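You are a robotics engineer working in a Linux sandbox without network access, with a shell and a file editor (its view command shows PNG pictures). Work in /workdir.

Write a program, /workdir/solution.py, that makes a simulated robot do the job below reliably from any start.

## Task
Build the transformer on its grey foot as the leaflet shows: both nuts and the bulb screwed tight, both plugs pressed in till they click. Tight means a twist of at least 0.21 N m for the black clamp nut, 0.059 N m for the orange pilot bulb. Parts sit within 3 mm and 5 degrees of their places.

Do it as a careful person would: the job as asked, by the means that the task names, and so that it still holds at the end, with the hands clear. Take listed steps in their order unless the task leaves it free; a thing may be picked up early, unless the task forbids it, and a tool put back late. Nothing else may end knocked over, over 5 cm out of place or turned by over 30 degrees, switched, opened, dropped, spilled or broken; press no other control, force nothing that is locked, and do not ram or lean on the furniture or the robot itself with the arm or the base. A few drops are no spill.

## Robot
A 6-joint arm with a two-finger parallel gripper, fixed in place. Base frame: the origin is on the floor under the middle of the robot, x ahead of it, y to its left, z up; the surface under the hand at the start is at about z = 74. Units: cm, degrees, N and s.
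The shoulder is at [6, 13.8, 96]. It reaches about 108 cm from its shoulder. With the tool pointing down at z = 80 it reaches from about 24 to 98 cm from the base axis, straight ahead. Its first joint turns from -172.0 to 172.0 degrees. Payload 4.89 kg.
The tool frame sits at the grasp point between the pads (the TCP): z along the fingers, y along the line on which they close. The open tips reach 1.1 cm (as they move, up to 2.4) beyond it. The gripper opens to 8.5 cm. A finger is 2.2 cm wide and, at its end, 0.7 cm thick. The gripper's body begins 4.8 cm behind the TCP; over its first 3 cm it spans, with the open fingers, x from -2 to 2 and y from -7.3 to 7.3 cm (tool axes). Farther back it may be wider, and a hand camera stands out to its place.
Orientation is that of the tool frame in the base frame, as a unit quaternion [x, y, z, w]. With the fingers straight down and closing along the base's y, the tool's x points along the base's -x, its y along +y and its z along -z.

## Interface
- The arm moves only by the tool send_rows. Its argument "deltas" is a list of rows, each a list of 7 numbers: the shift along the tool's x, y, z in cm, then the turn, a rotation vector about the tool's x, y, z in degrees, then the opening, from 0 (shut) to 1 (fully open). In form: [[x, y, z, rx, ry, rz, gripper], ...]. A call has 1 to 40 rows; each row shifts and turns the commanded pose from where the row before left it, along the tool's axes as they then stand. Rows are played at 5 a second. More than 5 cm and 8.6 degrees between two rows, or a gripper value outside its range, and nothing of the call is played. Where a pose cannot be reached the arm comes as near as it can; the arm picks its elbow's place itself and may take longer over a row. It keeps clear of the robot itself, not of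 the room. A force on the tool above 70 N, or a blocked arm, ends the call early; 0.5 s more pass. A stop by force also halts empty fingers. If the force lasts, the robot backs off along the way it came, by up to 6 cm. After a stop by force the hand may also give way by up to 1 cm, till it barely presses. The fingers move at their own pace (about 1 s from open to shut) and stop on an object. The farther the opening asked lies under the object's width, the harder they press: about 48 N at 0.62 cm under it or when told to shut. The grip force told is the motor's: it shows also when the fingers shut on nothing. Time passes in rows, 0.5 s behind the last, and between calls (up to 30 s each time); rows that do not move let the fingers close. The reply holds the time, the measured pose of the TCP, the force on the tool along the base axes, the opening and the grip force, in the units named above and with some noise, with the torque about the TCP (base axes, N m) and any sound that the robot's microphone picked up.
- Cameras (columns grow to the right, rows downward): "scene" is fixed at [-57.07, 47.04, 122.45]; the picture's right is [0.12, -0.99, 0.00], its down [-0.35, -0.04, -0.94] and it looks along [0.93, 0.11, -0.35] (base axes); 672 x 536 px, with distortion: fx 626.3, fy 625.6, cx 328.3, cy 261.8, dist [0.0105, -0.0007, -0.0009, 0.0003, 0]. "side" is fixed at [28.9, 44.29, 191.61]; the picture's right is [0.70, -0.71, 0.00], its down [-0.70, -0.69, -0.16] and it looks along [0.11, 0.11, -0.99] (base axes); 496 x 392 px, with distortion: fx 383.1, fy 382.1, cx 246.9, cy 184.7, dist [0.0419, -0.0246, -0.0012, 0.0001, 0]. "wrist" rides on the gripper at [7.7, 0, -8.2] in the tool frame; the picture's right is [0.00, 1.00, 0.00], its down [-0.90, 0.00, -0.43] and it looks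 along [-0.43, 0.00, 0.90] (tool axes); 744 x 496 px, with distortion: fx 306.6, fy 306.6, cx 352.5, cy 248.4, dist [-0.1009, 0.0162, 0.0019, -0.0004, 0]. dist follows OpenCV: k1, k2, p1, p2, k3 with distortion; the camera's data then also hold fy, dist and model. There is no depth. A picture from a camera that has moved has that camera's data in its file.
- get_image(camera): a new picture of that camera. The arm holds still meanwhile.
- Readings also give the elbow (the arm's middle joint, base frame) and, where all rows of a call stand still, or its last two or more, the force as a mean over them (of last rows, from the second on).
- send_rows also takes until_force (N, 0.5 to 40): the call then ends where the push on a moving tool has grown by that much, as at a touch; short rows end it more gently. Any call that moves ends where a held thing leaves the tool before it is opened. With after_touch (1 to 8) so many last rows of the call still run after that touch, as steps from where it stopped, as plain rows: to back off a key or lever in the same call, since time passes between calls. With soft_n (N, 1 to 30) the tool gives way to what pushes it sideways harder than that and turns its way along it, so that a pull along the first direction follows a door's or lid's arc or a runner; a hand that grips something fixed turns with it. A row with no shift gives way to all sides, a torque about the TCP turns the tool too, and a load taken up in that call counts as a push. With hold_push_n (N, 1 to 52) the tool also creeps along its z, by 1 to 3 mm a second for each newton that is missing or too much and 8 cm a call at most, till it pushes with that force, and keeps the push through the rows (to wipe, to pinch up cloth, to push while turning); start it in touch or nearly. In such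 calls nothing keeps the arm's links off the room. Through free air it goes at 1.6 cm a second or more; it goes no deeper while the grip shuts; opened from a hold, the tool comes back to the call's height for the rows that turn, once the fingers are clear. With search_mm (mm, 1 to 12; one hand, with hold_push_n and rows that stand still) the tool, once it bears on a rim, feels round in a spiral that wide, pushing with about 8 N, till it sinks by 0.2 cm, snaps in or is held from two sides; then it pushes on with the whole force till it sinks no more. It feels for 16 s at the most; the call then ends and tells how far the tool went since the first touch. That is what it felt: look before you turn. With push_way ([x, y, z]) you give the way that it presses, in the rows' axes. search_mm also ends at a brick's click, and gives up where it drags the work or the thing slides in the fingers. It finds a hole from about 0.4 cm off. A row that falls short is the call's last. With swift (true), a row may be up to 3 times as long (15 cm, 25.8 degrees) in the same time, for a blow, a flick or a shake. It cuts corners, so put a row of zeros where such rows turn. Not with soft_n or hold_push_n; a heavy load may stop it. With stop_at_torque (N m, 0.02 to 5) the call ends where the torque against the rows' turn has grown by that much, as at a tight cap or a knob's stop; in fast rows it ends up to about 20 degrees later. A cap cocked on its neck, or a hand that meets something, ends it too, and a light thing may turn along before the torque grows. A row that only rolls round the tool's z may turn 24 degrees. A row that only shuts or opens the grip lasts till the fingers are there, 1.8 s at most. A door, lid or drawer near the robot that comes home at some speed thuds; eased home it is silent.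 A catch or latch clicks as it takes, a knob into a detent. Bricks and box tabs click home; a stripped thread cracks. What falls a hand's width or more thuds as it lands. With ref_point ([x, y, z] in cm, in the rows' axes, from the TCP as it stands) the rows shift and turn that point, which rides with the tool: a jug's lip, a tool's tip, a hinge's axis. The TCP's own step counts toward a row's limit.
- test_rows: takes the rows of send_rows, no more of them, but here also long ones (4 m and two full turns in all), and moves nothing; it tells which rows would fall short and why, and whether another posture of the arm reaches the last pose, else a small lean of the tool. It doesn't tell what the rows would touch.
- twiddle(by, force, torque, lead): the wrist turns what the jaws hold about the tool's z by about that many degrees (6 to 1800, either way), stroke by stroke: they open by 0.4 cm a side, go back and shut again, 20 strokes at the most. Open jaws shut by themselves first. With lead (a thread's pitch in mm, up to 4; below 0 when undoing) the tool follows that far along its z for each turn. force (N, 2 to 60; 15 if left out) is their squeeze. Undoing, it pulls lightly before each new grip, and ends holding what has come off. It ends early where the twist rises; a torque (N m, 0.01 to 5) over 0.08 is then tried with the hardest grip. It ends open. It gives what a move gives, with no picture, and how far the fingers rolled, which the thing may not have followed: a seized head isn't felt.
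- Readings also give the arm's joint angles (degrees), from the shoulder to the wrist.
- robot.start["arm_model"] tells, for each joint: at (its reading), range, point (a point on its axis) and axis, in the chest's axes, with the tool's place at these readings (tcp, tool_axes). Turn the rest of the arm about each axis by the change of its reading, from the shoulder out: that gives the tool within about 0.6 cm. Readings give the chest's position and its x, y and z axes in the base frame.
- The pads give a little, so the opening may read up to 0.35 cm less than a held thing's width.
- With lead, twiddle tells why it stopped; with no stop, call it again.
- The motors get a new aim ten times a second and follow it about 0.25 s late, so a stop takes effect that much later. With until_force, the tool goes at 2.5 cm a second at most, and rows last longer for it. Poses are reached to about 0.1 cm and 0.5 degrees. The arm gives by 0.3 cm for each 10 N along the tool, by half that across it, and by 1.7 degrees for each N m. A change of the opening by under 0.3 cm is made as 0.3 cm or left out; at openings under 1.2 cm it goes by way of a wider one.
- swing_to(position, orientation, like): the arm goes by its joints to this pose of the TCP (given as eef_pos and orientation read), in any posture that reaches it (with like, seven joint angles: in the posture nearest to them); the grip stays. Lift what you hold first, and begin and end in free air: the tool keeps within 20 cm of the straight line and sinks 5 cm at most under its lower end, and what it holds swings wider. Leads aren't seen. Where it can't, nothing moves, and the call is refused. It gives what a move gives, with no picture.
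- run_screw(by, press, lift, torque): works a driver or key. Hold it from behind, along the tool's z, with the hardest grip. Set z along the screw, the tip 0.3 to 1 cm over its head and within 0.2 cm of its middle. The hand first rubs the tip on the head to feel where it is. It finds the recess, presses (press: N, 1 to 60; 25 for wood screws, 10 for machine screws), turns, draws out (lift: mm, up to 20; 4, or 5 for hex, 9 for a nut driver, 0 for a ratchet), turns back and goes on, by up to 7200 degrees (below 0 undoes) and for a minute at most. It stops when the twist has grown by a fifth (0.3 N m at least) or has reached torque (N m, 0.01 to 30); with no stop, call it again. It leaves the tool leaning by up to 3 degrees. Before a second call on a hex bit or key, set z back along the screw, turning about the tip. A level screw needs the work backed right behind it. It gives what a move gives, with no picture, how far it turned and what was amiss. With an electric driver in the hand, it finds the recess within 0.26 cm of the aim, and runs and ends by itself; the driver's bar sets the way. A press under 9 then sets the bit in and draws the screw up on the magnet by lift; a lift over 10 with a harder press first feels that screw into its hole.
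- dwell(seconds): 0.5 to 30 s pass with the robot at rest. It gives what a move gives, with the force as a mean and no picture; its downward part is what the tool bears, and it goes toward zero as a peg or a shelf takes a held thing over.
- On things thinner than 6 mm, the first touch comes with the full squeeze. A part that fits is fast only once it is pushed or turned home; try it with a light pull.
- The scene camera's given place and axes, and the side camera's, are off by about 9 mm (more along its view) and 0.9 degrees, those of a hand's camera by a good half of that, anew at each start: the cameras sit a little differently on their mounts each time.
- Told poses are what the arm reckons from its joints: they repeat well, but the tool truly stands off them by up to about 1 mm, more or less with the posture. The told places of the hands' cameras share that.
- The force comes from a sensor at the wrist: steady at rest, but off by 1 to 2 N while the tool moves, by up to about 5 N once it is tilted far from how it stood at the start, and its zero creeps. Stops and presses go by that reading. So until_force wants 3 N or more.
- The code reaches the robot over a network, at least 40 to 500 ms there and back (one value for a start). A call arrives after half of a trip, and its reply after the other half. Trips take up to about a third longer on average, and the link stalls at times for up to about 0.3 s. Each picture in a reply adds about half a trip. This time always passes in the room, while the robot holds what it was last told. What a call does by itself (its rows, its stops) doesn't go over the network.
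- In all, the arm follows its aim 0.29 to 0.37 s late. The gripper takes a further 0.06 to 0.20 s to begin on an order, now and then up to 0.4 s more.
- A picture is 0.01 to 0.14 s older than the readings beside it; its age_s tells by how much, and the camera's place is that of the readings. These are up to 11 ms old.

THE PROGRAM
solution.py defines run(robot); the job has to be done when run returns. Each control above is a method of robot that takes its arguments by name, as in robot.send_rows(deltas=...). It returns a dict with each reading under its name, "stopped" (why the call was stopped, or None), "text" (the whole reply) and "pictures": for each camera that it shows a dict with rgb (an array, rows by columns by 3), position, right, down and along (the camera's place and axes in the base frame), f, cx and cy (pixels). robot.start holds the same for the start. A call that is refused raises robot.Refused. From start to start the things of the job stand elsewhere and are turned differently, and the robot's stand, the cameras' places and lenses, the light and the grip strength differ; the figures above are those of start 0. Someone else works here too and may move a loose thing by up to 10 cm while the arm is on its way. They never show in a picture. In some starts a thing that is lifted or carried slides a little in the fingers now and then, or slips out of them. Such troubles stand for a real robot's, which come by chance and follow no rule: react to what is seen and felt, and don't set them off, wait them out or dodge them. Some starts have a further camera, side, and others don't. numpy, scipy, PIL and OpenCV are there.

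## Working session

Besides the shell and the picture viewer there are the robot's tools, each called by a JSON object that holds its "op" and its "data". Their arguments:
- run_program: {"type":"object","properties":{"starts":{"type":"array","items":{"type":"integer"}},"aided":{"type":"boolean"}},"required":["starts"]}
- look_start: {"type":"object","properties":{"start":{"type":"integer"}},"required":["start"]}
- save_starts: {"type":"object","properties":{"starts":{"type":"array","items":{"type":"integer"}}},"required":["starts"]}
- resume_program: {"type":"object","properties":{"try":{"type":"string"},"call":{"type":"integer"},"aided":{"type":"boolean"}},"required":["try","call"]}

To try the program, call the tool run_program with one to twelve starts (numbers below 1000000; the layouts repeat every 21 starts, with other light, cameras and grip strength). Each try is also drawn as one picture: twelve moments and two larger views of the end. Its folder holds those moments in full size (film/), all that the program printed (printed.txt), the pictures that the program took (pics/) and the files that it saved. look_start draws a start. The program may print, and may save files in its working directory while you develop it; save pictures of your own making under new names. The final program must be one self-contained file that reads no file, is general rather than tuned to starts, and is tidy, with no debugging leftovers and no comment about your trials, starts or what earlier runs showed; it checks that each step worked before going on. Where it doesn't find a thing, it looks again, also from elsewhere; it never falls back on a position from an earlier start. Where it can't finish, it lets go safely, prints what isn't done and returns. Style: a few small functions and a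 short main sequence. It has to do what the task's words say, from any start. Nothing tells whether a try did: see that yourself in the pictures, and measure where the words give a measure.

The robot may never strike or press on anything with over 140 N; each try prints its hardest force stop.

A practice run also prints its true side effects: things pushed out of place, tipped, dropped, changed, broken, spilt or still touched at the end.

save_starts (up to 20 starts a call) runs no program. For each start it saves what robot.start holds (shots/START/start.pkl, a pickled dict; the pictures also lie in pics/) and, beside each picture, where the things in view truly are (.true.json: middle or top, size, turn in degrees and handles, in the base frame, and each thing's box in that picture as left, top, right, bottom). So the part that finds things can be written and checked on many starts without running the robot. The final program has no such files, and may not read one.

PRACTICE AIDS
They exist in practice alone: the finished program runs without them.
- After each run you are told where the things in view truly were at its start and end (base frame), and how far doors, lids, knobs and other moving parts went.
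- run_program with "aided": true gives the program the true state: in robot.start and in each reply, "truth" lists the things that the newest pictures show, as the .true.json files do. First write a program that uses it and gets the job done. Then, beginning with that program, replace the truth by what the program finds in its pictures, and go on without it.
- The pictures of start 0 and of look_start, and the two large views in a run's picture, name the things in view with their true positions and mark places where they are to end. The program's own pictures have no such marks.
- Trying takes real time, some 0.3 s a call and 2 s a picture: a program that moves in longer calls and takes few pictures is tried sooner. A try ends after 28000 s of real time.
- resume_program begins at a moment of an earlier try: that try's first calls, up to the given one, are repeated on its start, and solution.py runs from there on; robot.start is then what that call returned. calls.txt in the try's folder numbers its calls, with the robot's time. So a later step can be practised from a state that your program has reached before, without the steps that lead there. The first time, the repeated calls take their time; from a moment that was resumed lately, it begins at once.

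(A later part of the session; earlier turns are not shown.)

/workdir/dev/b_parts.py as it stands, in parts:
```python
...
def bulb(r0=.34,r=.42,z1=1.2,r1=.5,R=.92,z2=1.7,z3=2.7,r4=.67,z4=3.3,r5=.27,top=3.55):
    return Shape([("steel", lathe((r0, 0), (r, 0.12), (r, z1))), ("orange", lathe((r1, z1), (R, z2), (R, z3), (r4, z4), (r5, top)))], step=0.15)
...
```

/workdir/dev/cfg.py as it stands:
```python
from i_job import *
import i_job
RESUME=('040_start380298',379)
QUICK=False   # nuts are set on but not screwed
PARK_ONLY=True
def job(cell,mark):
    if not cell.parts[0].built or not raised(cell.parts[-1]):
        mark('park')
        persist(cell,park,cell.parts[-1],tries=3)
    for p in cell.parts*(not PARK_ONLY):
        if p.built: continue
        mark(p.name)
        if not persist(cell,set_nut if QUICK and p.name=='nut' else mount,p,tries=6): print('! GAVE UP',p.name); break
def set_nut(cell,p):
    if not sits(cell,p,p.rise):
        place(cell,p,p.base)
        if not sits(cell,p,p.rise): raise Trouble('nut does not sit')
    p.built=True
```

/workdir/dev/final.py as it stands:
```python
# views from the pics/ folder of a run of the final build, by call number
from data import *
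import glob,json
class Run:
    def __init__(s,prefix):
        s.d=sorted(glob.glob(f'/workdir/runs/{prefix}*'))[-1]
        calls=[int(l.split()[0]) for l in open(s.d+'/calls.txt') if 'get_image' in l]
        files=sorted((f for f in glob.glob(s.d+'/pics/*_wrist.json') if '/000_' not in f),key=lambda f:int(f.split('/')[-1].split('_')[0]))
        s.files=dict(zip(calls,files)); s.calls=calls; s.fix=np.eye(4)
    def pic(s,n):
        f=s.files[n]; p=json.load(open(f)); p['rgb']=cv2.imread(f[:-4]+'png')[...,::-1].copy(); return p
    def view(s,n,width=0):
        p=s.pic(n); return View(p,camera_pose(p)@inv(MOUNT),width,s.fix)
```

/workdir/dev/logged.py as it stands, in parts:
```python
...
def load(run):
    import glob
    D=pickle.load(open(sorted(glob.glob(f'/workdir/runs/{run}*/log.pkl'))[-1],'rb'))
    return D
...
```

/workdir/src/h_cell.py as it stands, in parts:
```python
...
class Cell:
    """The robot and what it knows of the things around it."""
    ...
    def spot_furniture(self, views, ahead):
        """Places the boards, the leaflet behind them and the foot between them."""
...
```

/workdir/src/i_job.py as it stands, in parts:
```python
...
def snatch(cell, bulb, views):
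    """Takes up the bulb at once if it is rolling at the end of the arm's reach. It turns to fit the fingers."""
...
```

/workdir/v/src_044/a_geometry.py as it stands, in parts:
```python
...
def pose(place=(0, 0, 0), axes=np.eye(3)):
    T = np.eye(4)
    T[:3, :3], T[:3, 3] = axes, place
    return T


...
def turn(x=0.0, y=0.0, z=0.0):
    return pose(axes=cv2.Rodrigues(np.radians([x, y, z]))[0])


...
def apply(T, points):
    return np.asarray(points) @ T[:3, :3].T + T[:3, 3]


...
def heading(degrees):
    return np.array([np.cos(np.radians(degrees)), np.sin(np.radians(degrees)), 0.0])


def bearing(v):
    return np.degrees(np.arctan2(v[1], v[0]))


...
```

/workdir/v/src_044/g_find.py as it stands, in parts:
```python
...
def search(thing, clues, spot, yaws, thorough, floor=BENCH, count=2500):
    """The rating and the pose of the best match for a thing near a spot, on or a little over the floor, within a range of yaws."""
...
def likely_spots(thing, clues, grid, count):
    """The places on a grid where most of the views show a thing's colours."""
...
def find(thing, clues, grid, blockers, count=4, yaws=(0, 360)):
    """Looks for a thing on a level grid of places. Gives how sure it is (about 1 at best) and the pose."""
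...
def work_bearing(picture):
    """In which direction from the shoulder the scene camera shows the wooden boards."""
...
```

```bash
cd /workdir; for s in 969434 940538 773420 586415; do echo "=== $s"; awk '/pic .* *$/&&0{next} {print}' runs/045_start$s/log.txt | sed -n '7,48p' | grep -v ' pic ' | cut -c1-150 | head -32; done
```

```text
=== 969434
far bulb 0.3 [75.64 77.45 74.37]
   reach 104.5 [76.03 77.57 73.7 ] -0.42 (4, 2)
  #7 21s 24  p=73.38 73.32 85.42 F=0.9 -0.4 3.4 M=-0.26 0.22 0.20 w=6.04/0  
   glimpse 1.02
  #9 25s dwell seconds=3 p=73.39 73.31 85.42 F=0.8 -0.7 3.4 M=-0.27 0.25 0.22 w=6.04/0  
   glimpse 1.14
watch (4.7, array([78.15, 80.18, 74.89])) [ 0.66 -0.16 -0.  ]
   reach 108.7 [79.92 79.75 74.17] -2.0 (4, 3)
  #11 28s 4  p=78.03 76.89 77.81 F=0.7 -0.6 4.4 M=-0.43 0.27 0.22 w=6.04/0 q3=24.8/24.6  
  #12 30s 2 until_force=8 p=78.91 78.36 76.64 F=1.2 -0.6 3.6 M=-0.34 0.27 0.25 w=6.04/0 q3=2.0/2.2  {'out of reach, approached as far as the arm can':
  #13 32s 2  p=78.92 78.36 76.66 F=1.1 -0.8 3.8 M=-0.30 0.26 0.26 w=3.4/38 q3=2.0/1.9  
  #14 34s 3 until_force=16 p=78.97 78.28 79.10 F=1.1 -0.1 3.2 M=-0.35 0.24 0.18 w=3.4/37 q3=11.6/11.3  
  #15 39s 16  p=35.38 60.13 98.17 F=-0.5 -0.8 -0.1 M=-0.02 0.03 -0.01 w=3.4/38  
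  #17 42s 8  p=38.66 47.25 95.00 F=0.1 1.0 1.4 M=-0.26 0.02 0.12 w=3.4/37  
  #19 46s 10  p=30.01 52.60 96.79 F=0.3 -0.4 0.7 M=0.07 0.04 0.04 w=3.4/38  
  #21 50s 10  p=31.90 50.46 87.64 F=0.6 -0.4 2.7 M=-0.17 0.10 0.12 w=3.4/38  
  #23 55s 18  p=35.45 57.43 90.38 F=-0.1 -0.4 -0.2 M=0.02 -0.01 -0.03 w=3.4/38  
  #25 61s 8  p=23.84 39.92 100.18 F=-0.1 -0.7 -0.3 M=0.01 0.06 0.00 w=3.4/38  
  #27 66s 16  p=-10.11 44.29 98.83 F=-0.1 -1.0 -0.2 M=0.16 0.04 -0.02 w=3.4/39  
  #29 69s 8  p=-5.09 69.02 100.21 F=-0.2 0.4 0.2 M=0.06 -0.07 0.01 w=3.4/38  
  #31 72s 8  p=22.26 69.56 100.04 F=0.6 -0.3 -0.0 M=-0.06 -0.01 0.00 w=3.4/38  
  #33 76s 9  p=52.00 69.19 100.07 F=0.5 -0.3 0.1 M=0.01 0.00 0.00 w=3.4/37  
  #35 79s 8  p=75.60 65.83 99.32 F=0.4 -0.8 1.4 M=0.03 0.03 0.05 w=3.4/37 q3=20.8/20.5  
  #37 82s 8  p=82.52 39.74 100.17 F=-0.3 -1.1 0.1 M=0.04 0.06 0.00 w=3.4/38 q3=20.8/20.7  
  #39 85s 9  p=53.80 39.81 100.26 F=-0.5 -0.4 -0.4 M=0.07 0.13 0.01 w=3.4/39  
  #41 115s 5 until_force=25 p=53.80 39.83 103.28 F=-0.1 -0.5 -0.7 M=0.07 -0.01 -0.03 w=3.4/37  
  #42 116s 2 until_force=10 p=53.80 39.84 103.28 F=-0.1 -0.5 -0.5 M=0.05 -0.03 -0.02 w=3.4/38  
=== 940538
far bulb 0.34 [75.54 77.98 75.02]
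   reach 104.7 [75.95 77.88 74.28] 0.0 (4, 2)
  #7 19s 24  p=73.38 73.67 86.02 F=0.9 -0.0 0.9 M=-0.04 0.12 0.10 w=6.05/0  
   glimpse 1.17
  #9 24s dwell seconds=3 p=73.38 73.66 86.02 F=0.9 -0.5 0.5 M=-0.04 0.14 0.12 w=6.05/0  
   glimpse 1.13
watch (4.4, array([77.41, 80.01, 74.89])) [ 0.64 -0.1  -0.  ]
   reach 108.2 [79.17 79.69 74.17] -1.0 (4, 3)
  #11 26s 4  p=77.27 76.79 77.91 F=0.3 -0.6 0.5 M=-0.04 0.08 0.07 w=6.05/0 q3=28.4/28.4  
  #12 28s 2 until_force=8 p=78.45 78.63 76.99 F=-0.4 -0.7 0.2 M=-0.01 0.00 -0.01 w=6.05/0 q3=6.8/8.0  {'the forearm leant on something, up to 20 N': '
  #13 30s 2  p=78.40 78.70 77.06 F=0.1 -0.4 0.5 M=-0.03 0.06 0.04 w=2.24/29 q3=6.0/7.9  {'the forearm leant on something, up to 21 N': ''}
  #14 32s 3 until_force=16 p=78.39 78.62 78.88 F=-0.9 0.6 -0.8 M=-0.01 -0.09 -0.16 w=2.24/28 q3=13.0/12.9  {'the forearm leant on something, up to 21 
  #15 36s 15  p=35.55 59.47 97.95 F=0.2 -0.2 -0.4 M=-0.05 0.11 0.01 w=2.24/29  
  #17 39s 8  p=38.95 46.60 95.07 F=0.5 -0.1 -0.0 M=-0.03 0.06 0.00 w=2.24/28  
  #19 42s 10  p=30.34 52.08 96.71 F=1.3 -0.0 -0.5 M=0.04 0.20 0.06 w=2.24/29  
  #21 45s 10  p=31.99 49.89 87.68 F=0.2 0.3 0.8 M=-0.12 0.05 -0.01 w=2.24/28  
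  #23 50s 18  p=35.75 56.75 90.42 F=0.8 -0.1 -0.2 M=-0.04 0.11 -0.01 w=2.24/28  
  #25 55s 8  p=23.53 39.87 100.12 F=0.4 -0.5 -0.2 M=-0.05 0.10 0.00 w=2.24/29  
  #27 60s 15  p=-10.52 44.56 99.02 F=0.2 0.3 0.3 M=-0.05 0.14 -0.04 w=2.24/28  
  #29 62s 8  p=-5.45 69.34 100.14 F=0.4 0.1 0.6 M=0.13 0.02 0.01 w=2.24/29  
  #31 65s 8  p=21.98 69.61 100.15 F=0.7 0.1 -0.1 M=-0.09 0.00 0.01 w=2.24/28  
  #33 68s 9  p=51.80 69.05 100.10 F=0.9 -0.1 0.2 M=-0.05 0.06 0.01 w=2.24/28  
  #35 71s 8  p=75.39 65.58 99.46 F=0.7 0.4 0.4 M=-0.08 0.01 -0.01 w=2.24/29 q3=23.3/23.0  
  #37 74s 8  p=82.93 39.53 100.18 F=-0.1 -0.5 -0.1 M=-0.09 0.08 0.01 w=2.24/28 q3=18.0/17.8  
  #39 76s 9  p=54.02 39.30 100.16 F=0.1 0.2 -0.8 M=-0.11 0.10 0.01 w=2.24/29  
  #41 105s 5 until_force=25 p=54.02 39.29 103.22 F=0.7 0.1 -0.4 M=-0.02 0.09 -0.01 w=2.24/28  
  #42 106s 2 until_force=10 p=54.02 39.29 103.20 F=0.6 -0.1 -0.5 M=0.01 0.06 0.00 w=2.24/28  
=== 773420
far bulb 0.37 [76.4  79.18 74.16]
   reach 106.2 [76.8  79.21 73.33] -1.2 (4, 3)
  #7 18s 24  p=73.80 74.73 84.57 F=-1.1 -0.5 0.7 M=-0.05 -0.15 -0.17 w=6.05/0  
   glimpse 1.12
  #9 22s dwell seconds=3 p=73.81 74.72 84.57 F=-1.6 -0.6 0.4 M=-0.02 -0.17 -0.17 w=6.05/0  
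   glimpse 1.12
watch (4.1, array([76.33, 77.45, 74.89])) [ 1.1   2.22 -0.  ]
   reach 110.1 [79.17 82.29 74.17] -2.0 (4, 3)
  #11 24s 3  p=77.30 79.23 77.79 F=-1.3 -0.5 0.9 M=-0.09 -0.09 -0.14 w=6.05/0 q3=14.3/14.2  
  #12 25s 2 until_force=8 p=77.57 79.75 77.37 F=-1.1 -1.8 0.5 M=0.04 -0.09 -0.04 w=6.05/0 q3=1.1/0.0  {'out of reach, approached as far as the arm can
  #13 27s 2  p=77.58 79.75 77.37 F=-1.2 -1.6 0.6 M=0.01 -0.09 -0.07 w=1.48/0 q3=1.2/0.0  
   reach 110.1 [79.17 82.29 74.17] -2.0 (4, 3)
  #14 28s 4  p=76.20 77.59 85.20 F=-1.4 -1.1 0.8 M=-0.09 -0.06 -0.10 w=5.96/0 q3=33.3/33.2  
   glimpse 1.09
  #16 32s dwell seconds=3 p=76.21 77.59 85.19 F=-0.8 -0.5 0.8 M=-0.08 -0.06 -0.11 w=5.96/0 q3=33.3/33.2  
   glimpse 1.09
watch (4.1, array([76.74, 79.95, 74.89])) [0.01 0.01 0.  ]
  #18 36s 13  p=35.96 60.68 97.95 F=-0.5 -0.8 0.7 M=0.00 0.00 -0.01 w=8.51/0  
  #20 38s 8  p=39.38 47.77 94.97 F=-1.7 -0.8 1.1 M=-0.07 -0.19 -0.23 w=8.51/0  
  #22 41s 10  p=30.79 53.20 96.69 F=0.1 -0.7 0.8 M=0.03 0.02 -0.01 w=8.51/0  
  #24 44s 10  p=32.44 51.08 87.60 F=-0.6 -0.2 0.6 M=-0.07 -0.03 -0.06 w=8.51/0  
  #26 48s 18  p=36.10 57.92 90.39 F=-0.2 -0.5 0.5 M=0.04 -0.01 -0.01 w=8.51/0  
  #28 53s 8  p=23.70 39.72 100.08 F=-0.2 -0.8 0.6 M=0.02 0.07 -0.01 w=8.51/0  
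  #30 57s 16  p=-10.31 44.12 98.71 F=0.8 0.0 0.6 M=0.06 0.15 -0.03 w=8.51/0  
  #32 60s 8  p=-5.34 68.92 100.18 F=-0.4 0.2 0.3 M=0.08 -0.11 -0.01 w=8.51/0  
  #34 62s 8  p=21.96 69.35 100.18 F=0.1 -0.3 0.8 M=0.00 -0.04 -0.01 w=8.51/0  
  #36 65s 9  p=51.86 69.30 100.29 F=-0.1 -0.1 0.8 M=-0.02 -0.07 -0.01 w=8.51/0  
  #38 67s 8  p=75.35 65.81 99.46 F=-0.2 -0.5 0.8 M=0.00 -0.09 -0.02 w=8.51/0 q3=22.8/22.8  
=== 586415
far bulb 0.18 [74.56 75.41 74.  ]
  #7 16s 8  p=34.62 54.27 97.96 F=0.2 1.2 0.1 M=-0.07 0.09 0.00 w=8.53/0  
  #9 19s 10  p=40.31 60.45 97.21 F=-0.2 1.3 0.1 M=-0.14 0.04 0.06 w=8.53/0  
  #11 24s 18  p=36.53 62.49 97.23 F=-0.3 1.3 -0.2 M=-0.20 0.00 0.08 w=8.53/0  
  #13 26s 8  p=31.88 55.23 89.84 F=0.3 -0.3 -0.1 M=0.05 0.04 0.00 w=8.53/0  
  #15 30s 12  p=35.76 56.74 90.41 F=-0.2 0.6 -0.3 M=-0.09 -0.05 -0.02 w=8.53/0  
  #17 35s 8  p=21.30 37.68 100.31 F=-0.4 -0.1 -0.1 M=-0.07 0.01 0.00 w=8.53/0  
  #19 38s 12  p=-9.02 43.09 99.63 F=-0.1 0.8 -0.8 M=-0.13 0.05 -0.02 w=8.53/0  
  #21 41s 8  p=-3.95 67.25 100.19 F=0.1 1.3 0.1 M=-0.04 0.00 0.01 w=8.53/0  
  #23 44s 8  p=22.38 66.91 100.24 F=0.7 0.5 -0.2 M=-0.11 0.02 -0.01 w=8.53/0  
  #25 47s 9  p=51.88 66.96 100.17 F=0.5 0.6 -0.1 M=-0.08 0.02 0.00 w=8.53/0  
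  #27 50s 7  p=74.30 63.09 98.65 F=1.1 -0.2 0.2 M=-0.08 0.04 -0.02 w=8.53/0  
  #29 52s 8  p=80.98 37.36 100.03 F=-0.5 0.0 -0.4 M=-0.11 0.00 0.01 w=8.53/0 q3=34.8/34.7  
  #31 55s 8  p=55.89 41.16 99.60 F=-0.6 1.1 -0.4 M=-0.23 0.10 0.07 w=8.53/0  
   ledge bulb 1.8 0 False
   ledge bulb 5.6 0 False
   ledge bulb 9.0 0 False
   ledge bulb 11.6 0 False
found foot [35.7 57.5 81.4]; core [ 6.8 45.2 78.9]; blue coil [-9.9 39.3 77.3]; red coil [63.4 63.8 77.5]; yoke [26.4 37.1 75.1]; saddle [16.1 54.  75
== park 32 t=176
  #33 88s 10  p=24.17 42.53 99.67 F=-0.7 1.0 -0.9 M=-0.17 -0.06 0.08 w=8.53/0  
  #35 91s 10  p=-9.02 42.93 99.60 F=0.0 1.1 -0.3 M=-0.17 0.10 -0.06 w=8.53/0  
  #37 94s 8  p=-3.94 67.22 100.14 F=0.2 1.2 -0.2 M=-0.14 0.06 -0.01 w=8.53/0  
  #39 97s 8  p=22.33 66.98 100.12 F=0.5 0.4 -0.0 M=-0.16 -0.01 -0.01 w=8.53/0  
  #41 100s 9  p=51.88 66.94 100.17 F=0.2 0.6 -0.0 M=-0.12 -0.11 0.01 w=8.53/0  
```

```bash
cd /workdir; for s in 788624 877055 81652 21730 678444; do echo "=== $s"; grep -v '^  #' runs/045_start$s/log.txt | grep -v "ledge\|base\|held\|^found" | cut -c1-130 | head -24; done
```

```text
=== 788624
far bulb 0.5 [75.57 77.27 74.73]
   reach 104.3 [75.97 77.29 73.93] -0.19 (4, 2)
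   glimpse 1.22
   glimpse 1.17
watch (4.2, array([77.22, 79.4 , 74.89])) [ 0.83  0.84 -0.  ]
   reach 109.4 [79.44 81.12 74.17] -2.0 (4, 3)
== park 43 t=216
locate bulb 0.03 [11.97  8.92  1.23]
locate bulb 0.07 [15.57 10.5   0.97]
locate bulb 0 False
locate bulb 0.92 [-0.04 -0.   -0.25]
   glimpse 1.16
   glimpse 1.07
watch (4.5, array([13.76, 51.32, 75.79])) [-0.01  0.02 -0.  ]
take bulb shift [0.24 4.05] [0.69 0.85] lean 15.0 grasp [ 0.   -1.94  2.72] [-1.  0.  0.] [ 0.    0.97 -0.26] 3.4 None
locate bulb 0.99 [-0.14  0.1  -0.1 ]
   glimpse 0.93
   glimpse 0.88
watch (4.6, array([47.4 , 35.31, 74.89])) [ 0.    0.01 -0.  ]
take bulb shift [0.06 0.92] [0.74 0.74] lean 59.0 grasp [0.   1.68 3.61] [1. 0. 0.] [ 0.   -0.5  -0.87] 3.4 board
   felt [-0.03 -0.    0.06]
down to 0.02
== end 118 t=482
=== 877055
far bulb 0.31 [76.32 78.38 74.41]
   reach 105.5 [76.71 78.28 73.61] -0.61 (4, 3)
   glimpse 1.12
   glimpse 1.06
watch (5.1, array([77.82, 80.2 , 74.89])) [ 0.7  -0.15 -0.  ]
   reach 108.6 [79.61 79.78 74.17] -2.0 (4, 3)
== park 48 t=254
locate bulb 0.72 [-0.82  1.71  0.24]
   glimpse 0.88
   glimpse 0.83
watch (5.7, array([46.81, 37.36, 74.89])) [-0.45  0.71 -0.  ]
   glimpse 0.9
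   glimpse 0.78
watch (4.8, array([44.93, 40.23, 74.89])) [-0.4   0.62  0.  ]
take rolling [1.28 0.  ] lean 0.0 3.4000000000000004 None
locate bulb 1.01 [-0.02 -0.11 -0.02]
   glimpse 0.97
   glimpse 0.95
watch (5.2, array([47.7 , 35.22, 74.89])) [-0.01  0.02  0.  ]
take bulb shift [0.07 1.28] [0.74 0.67] lean 58.0 grasp [0.   1.68 3.61] [1. 0. 0.] [ 0.   -0.5  -0.87] 3.4 board
   slid? 0.62 0.92
   felt [ 0.09  0.   -0.17]
down to 0.01
== end 97 t=389
=== 81652
far bulb 0.27 [84.68 64.9  75.7 ]
   reach 102.1 [84.5  65.25 75.1 ] 0.0 (4, 3)
   glimpse 0.27
watch False [0. 0. 0.]
== park 34 t=123
locate bulb 1.09 [0.03 0.02 0.01]
   glimpse 1.16
   glimpse 1.14
watch (5.1, array([70.62, 54.51, 75.79])) [ 0.    0.01 -0.  ]
take bulb shift [0.03 0.78] [0.82 0.82] lean 50.0 grasp [0.   1.57 3.74] [1. 0. 0.] [ 0.   -0.61 -0.79] 3.4 board
   felt [-0.09  0.    0.19]
down to -0.01
== end 62 t=217
=== 21730
far bulb 0.3 [93.06 51.87 76.28]
   reach 101.5 [93.29 51.83 75.9 ] 0.0 (4, 3)
   glimpse 0.02
watch False [0. 0. 0.]
== park 34 t=147
locate bulb 1.02 [-0.01 -0.04 -0.05]
   glimpse 1.02
   glimpse 1.04
watch (4.6, array([59.17, 53.68, 74.89])) [-0.    0.01  0.  ]
take bulb shift [0.01 0.66] [0.84 0.86] lean 43.0 grasp [ 0.   -1.99  3.53] [-1.  0.  0.] [ 0.    0.71 -0.71] 3.4 board
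   felt [-0.    0.    0.01]
down to 0.05
== end 62 t=227
=== 678444
far bulb 0.24 [93.67 40.07 75.18]
== park 32 t=120
locate bulb 1.23 [-0.01  0.02 -0.  ]
   glimpse 1.18
   glimpse 1.11
watch (4.9, array([ 60.67, -28.53,  75.79])) [-0.  0.  0.]
take bulb shift [0.02 2.04] [0.92 0.91] lean 51.0 grasp [0.   1.85 3.38] [1. 0. 0.] [ 0.   -0.61 -0.79] 3.4 board
   felt [-0.04 -0.    0.08]
down to 0.06
== end 60 t=247
```

```bash
cd /workdir
grep -n "left the tool\|thud\|No view" runs/045_start788624/log.txt | cut -c1-200; sed -n '14,19p' runs/045_start788624/log.txt | cut -c1-220; python - <<'EOF'
import pickle
S=pickle.load(open('/workdir/shots/11/start.pkl','rb')); m=S['arm_model']; print([ (j['range']) for j in (m['joints'] if 'joints' in m else m)] if not isinstance(m,dict) or 'joints' in m else m)
EOF
cd dev; cat > t.py <<'EOF'
from final import *
import time,g_find
seen=set(); runs=[]
for d in sorted(glob.glob('/workdir/runs/04[0245]_*')):
    L=int(d.split('start')[1])%21
    if L==11 or L not in seen: runs.append(d.split('/')[-1]); seen.add(L)
for run in ['030_start32',*runs][int(sys.argv[1])::2]:
    R=Run(run); cell=Cell(Fake); bulb=cell.parts[-1]
    p=json.load(open(R.d+'/pics/000_scene.json')); p['rgb']=cv2.imread(R.d+'/pics/000_scene.png')[...,::-1].copy()
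    ahead=pose((*SHOULDER[:2],BENCH))@turn(z=work_bearing(p))
    V=[R.view(c,OPEN) for c in R.calls[:3]]; cell.spot_furniture(V,ahead)
    clues,known=cell.clues(V,bulb)
    rim=np.array([[r*heading(b)+(*SHOULDER[:2],BENCH) for b in bearing(cell.leaflet.pose[:3,3]-SHOULDER)+np.arange(-60,60,.4)] for r in np.arange(96,110,.7)])
    out=[]
    t=time.process_time(); r,T=max((search(bulb,clues,s,(0,360),False) for s in likely_spots(bulb,clues,rim,3)),key=lambda x:x[0],default=(0,None))
    f=lambda m,T:'%.2f '%m+(str(apply(T,bulb.shape.middle).round(1))+' %d'%np.hypot(*(apply(T,bulb.shape.middle)-SHOULDER)[:2]) if T is not None else '')
    out.append('rate '+f(r,T)+' %.1fs'%(time.process_time()-t))
    out.append('all '+f(*find(bulb,clues,rim,known,3)))
    print(run[-6:],int(run.split('start')[1])%21,*out,sep=' | ',flush=True)
EOF
(OMP_NUM_THREADS=1 python t.py 0 > /tmp/a.txt 2>&1 &  OMP_NUM_THREADS=1 python t.py 1 > /tmp/b.txt 2>&1; wait); cat /tmp/a.txt /tmp/b.txt | sort -k3,3n | cut -c1-120
```

```text
35:  #29 59s 8  p=-5.59 69.34 100.18 F=0.5 1.3 0.2 M=0.00 -0.03 0.00 w=1.2/0 stopped in row 8: the held thing left the tool {'heard': 'thud'}
36:No view of one place: the arm stopped on its way: stopped in row 8: the held thing left the tool; the commanded pose is now the measured one.
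   glimpse 1.17
watch (4.2, array([77.22, 79.4 , 74.89])) [ 0.83  0.84 -0.  ]
   reach 109.4 [79.44 81.12 74.17] -2.0 (4, 3)
  #11 25s 4  p=77.70 78.25 77.86 F=-1.3 1.1 2.6 M=-0.42 0.07 -0.12 w=6.04/0 q3=19.1/18.9  
  #12 26s 2 until_force=8 p=78.20 79.13 77.08 F=-1.5 0.9 2.2 M=-0.36 0.01 -0.12 w=6.04/0 q3=1.5/0.0  {'out of reach, approached as far as the arm can': 'row 1 (row 1: joint 3 at its end (1 is at the shoulder); short by 1
  #13 29s 2  p=78.22 79.13 77.16 F=-1.1 0.6 2.3 M=-0.31 0.04 -0.05 w=2.17/23 q3=3.3/3.0  
{'at': [87.68, 3.5, 0.0, 94.84, 98.39, 89.92, 87.63], 'range': [[-170.0, 170.0], [-95.0, 112.0], [0.0, 0.0], [2.0, 164.0], [-66.0, 273.0], [-170.0, 170.0], [-175.0, 175.0]], 'point': [[6.0, 0.0, 0.0], [-7.79, 0.56, 0.0], [-7.79, 0.56, 0.0], [5.41, 2.62, 42.42], [6.98, 41.37, 36.74], [-5.71, 41.89, 36.74], [-5.32, 51.89, 26.74]], 'axis': [[0.0, 0.0, 1.0], [-0.9992, 0.0406, 0.0], [0.0, 0.0, 0.0], [-0.9992, 0.0406, 0.0], [0.9992, -0.0406, 0.0], [-0.0406, -0.9992, -0.0009], [-0.0014, 0.0009, -1.0]], 'slides': [False, False, False, False, False, False, False], 'tcp': [-5.34, 51.9, 12.54], 'tool_axes': [[-1.0, -0.0008, 0.0014], [-0.0008, 1.0, 0.0009], [-0.0014, 0.0009, -1.0]]}
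879123 | 0 | rate -0.01 [-36.8  98.8  76.1] 107 0.3s | all 0.00 
395914 | 1 | rate 0.08 [97.  40.1 75.6] 99 0.6s | all 0.04 [95.4 44.1 76.9] 99
751193 | 2 | rate -0.15 [ 98.5 -21.5  75.5] 94 0.6s | all 0.00 
208260 | 3 | rate 0.07 [75.5 75.  75.2] 102 0.6s | all 0.11 [74.8 74.6 75.2] 101
489703 | 4 | rate 0.64 [85.6 65.4 75.1] 103 0.2s | all 0.32 [85.4 64.2 74.7] 102
986102 | 5 | rate 0.12 [79.6 60.  75.1] 94 0.4s | all 0.09 [79.9 60.3 74.9] 95
124410 | 6 | rate 0.11 [95.5 55.3 75.6] 105 0.6s | all 0.07 [95.4 55.2 75.8] 105
843619 | 7 | rate 0.88 [87.2 49.6 75.8] 95 0.3s | all 0.63 [86.5 49.5 76.1] 94
380298 | 9 | rate 0.17 [97.4 31.2 76. ] 96 0.5s | all 0.06 [ 94.  -36.3  75.3] 95
221014 | 10 | rate 0.06 [ 96.  -35.8  76.2] 96 0.6s | all 0.03 [ 95.3 -35.8  76.7] 96
208121 | 11 | rate 0.61 [75.4 77.9 74.8] 104 0.3s | all 0.36 [75.5 78.1 74.8] 104
586415 | 11 | rate 0.26 [73.7 74.9 74.8] 100 0.3s | all 0.19 [74.6 75.4 74. ] 101
773420 | 11 | rate 0.49 [75.7 78.5 74.8] 104 0.3s | all 0.38 [76.5 79.3 74.1] 106
788624 | 11 | rate 0.70 [75.6 77.3 74.8] 103 0.3s | all 0.50 [75.5 77.3 74.7] 103
877055 | 11 | rate 0.49 [76.1 78.3 74.6] 105 0.3s | all 0.31 [76.3 78.4 74.4] 105
940538 | 11 | rate 0.56 [75.6 78.  75.2] 104 0.4s | all 0.35 [76.2 78.4 74.7] 105
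969434 | 11 | rate 0.43 [74.8 76.8 74.8] 103 0.3s | all 0.27 [75.5 77.6 74.5] 104
t98669 | 11 | rate 0.60 [77.  78.3 74.7] 105 0.4s | all 0.48 [77.5 78.7 74.3] 106
tart32 | 11 | rate 0.66 [76.6 78.1 75. ] 105 0.3s | all 0.46 [76.4 78.  75. ] 105
463377 | 12 | rate 0.70 [70.4 69.3 74.9] 94 0.5s | all 0.29 [70.5 69.3 74.8] 94
932455 | 13 | rate 0.05 [-12.2 104.   76.2] 105 0.4s | all 0.04 [-12.4 103.9  76.6] 105
841001 | 14 | rate 0.13 [ 98.6 -33.   75. ] 98 0.4s | all 0.07 [ 97.1 -34.1  76. ] 97
718383 | 15 | rate -0.08 [61.6 96.9 75.5] 111 0.3s | all 0.00 
652486 | 16 | rate 0.55 [94.8 52.8 74.8] 103 0.3s | all 0.25 [93.4 51.5 74.9] 101
419261 | 17 | rate 0.17 [79.2 72.6 75.3] 103 0.6s | all 0.10 [79.1 72.6 75. ] 103
879330 | 18 | rate 0.59 [95.4 40.7 75.2] 98 0.3s | all 0.15 [95.7 40.9 74.9] 98
857848 | 19 | rate 0.01 [112.5  19.7  76.3] 108 0.3s | all 0.02 [112.9  19.9  76.1] 108
161363 | 20 | rate -0.15 [ 32.1 -90.5  75.3] 94 0.3s | all 0.00 
```

```bash
cd /workdir && ls && ls src dev && wc -l src/* && cat dev/cfg.py && cat src/i_job.py
```

```text
build.py
dev
pics
runs
shots
solution.py
src
start0
truth.py
v
dev:
__pycache__
b_board.py
b_foot.py
b_parts.py
bundle.py
calib.py
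cfg.py
close.pkl
collect.py
colours.py
data.py
devrun.py
dims.py
ed.py
exp.py
exp1.py
final.py
firsts.pkl
fl.py
found.pkl
kin.py
leaf.py
lg.sh
logged.py
look.py
m1.py
m2.pkl
m2.py
m3.pkl
m3.py
m4.pkl
m4.py
m5.py
m6.py
m7.py
measure.py
mkworlds.py
old_d_fit.py.txt
old_f_world_drag.py.txt
plantest.py
rebuild.py
replay.py
show.py
show2.py
show_close.py
show_found.py
sim.py
simple.py
sum.py
t.py
t1.py
t2.py
t_big.py
t_cal.py
t_close.py
t_drag.py
t_held.py
t_parts.py
t_votes.py
t_wall.py
why.py
why2.py
world.py
worlds.pkl

src:
__pycache__
a_geometry.py
b_shapes.py
c_parts.py
d_fit.py
e_arm.py
f_world.py
g_find.py
h_cell.py
header.txt
i_job.py
      0 src/__pycache__
     87 src/a_geometry.py
    152 src/b_shapes.py
    108 src/c_parts.py
    134 src/d_fit.py
    122 src/e_arm.py
    234 src/f_world.py
    241 src/g_find.py
    264 src/h_cell.py
      5 src/header.txt
    478 src/i_job.py
   1825 totalwc: src/__pycache__: Is a directory
```

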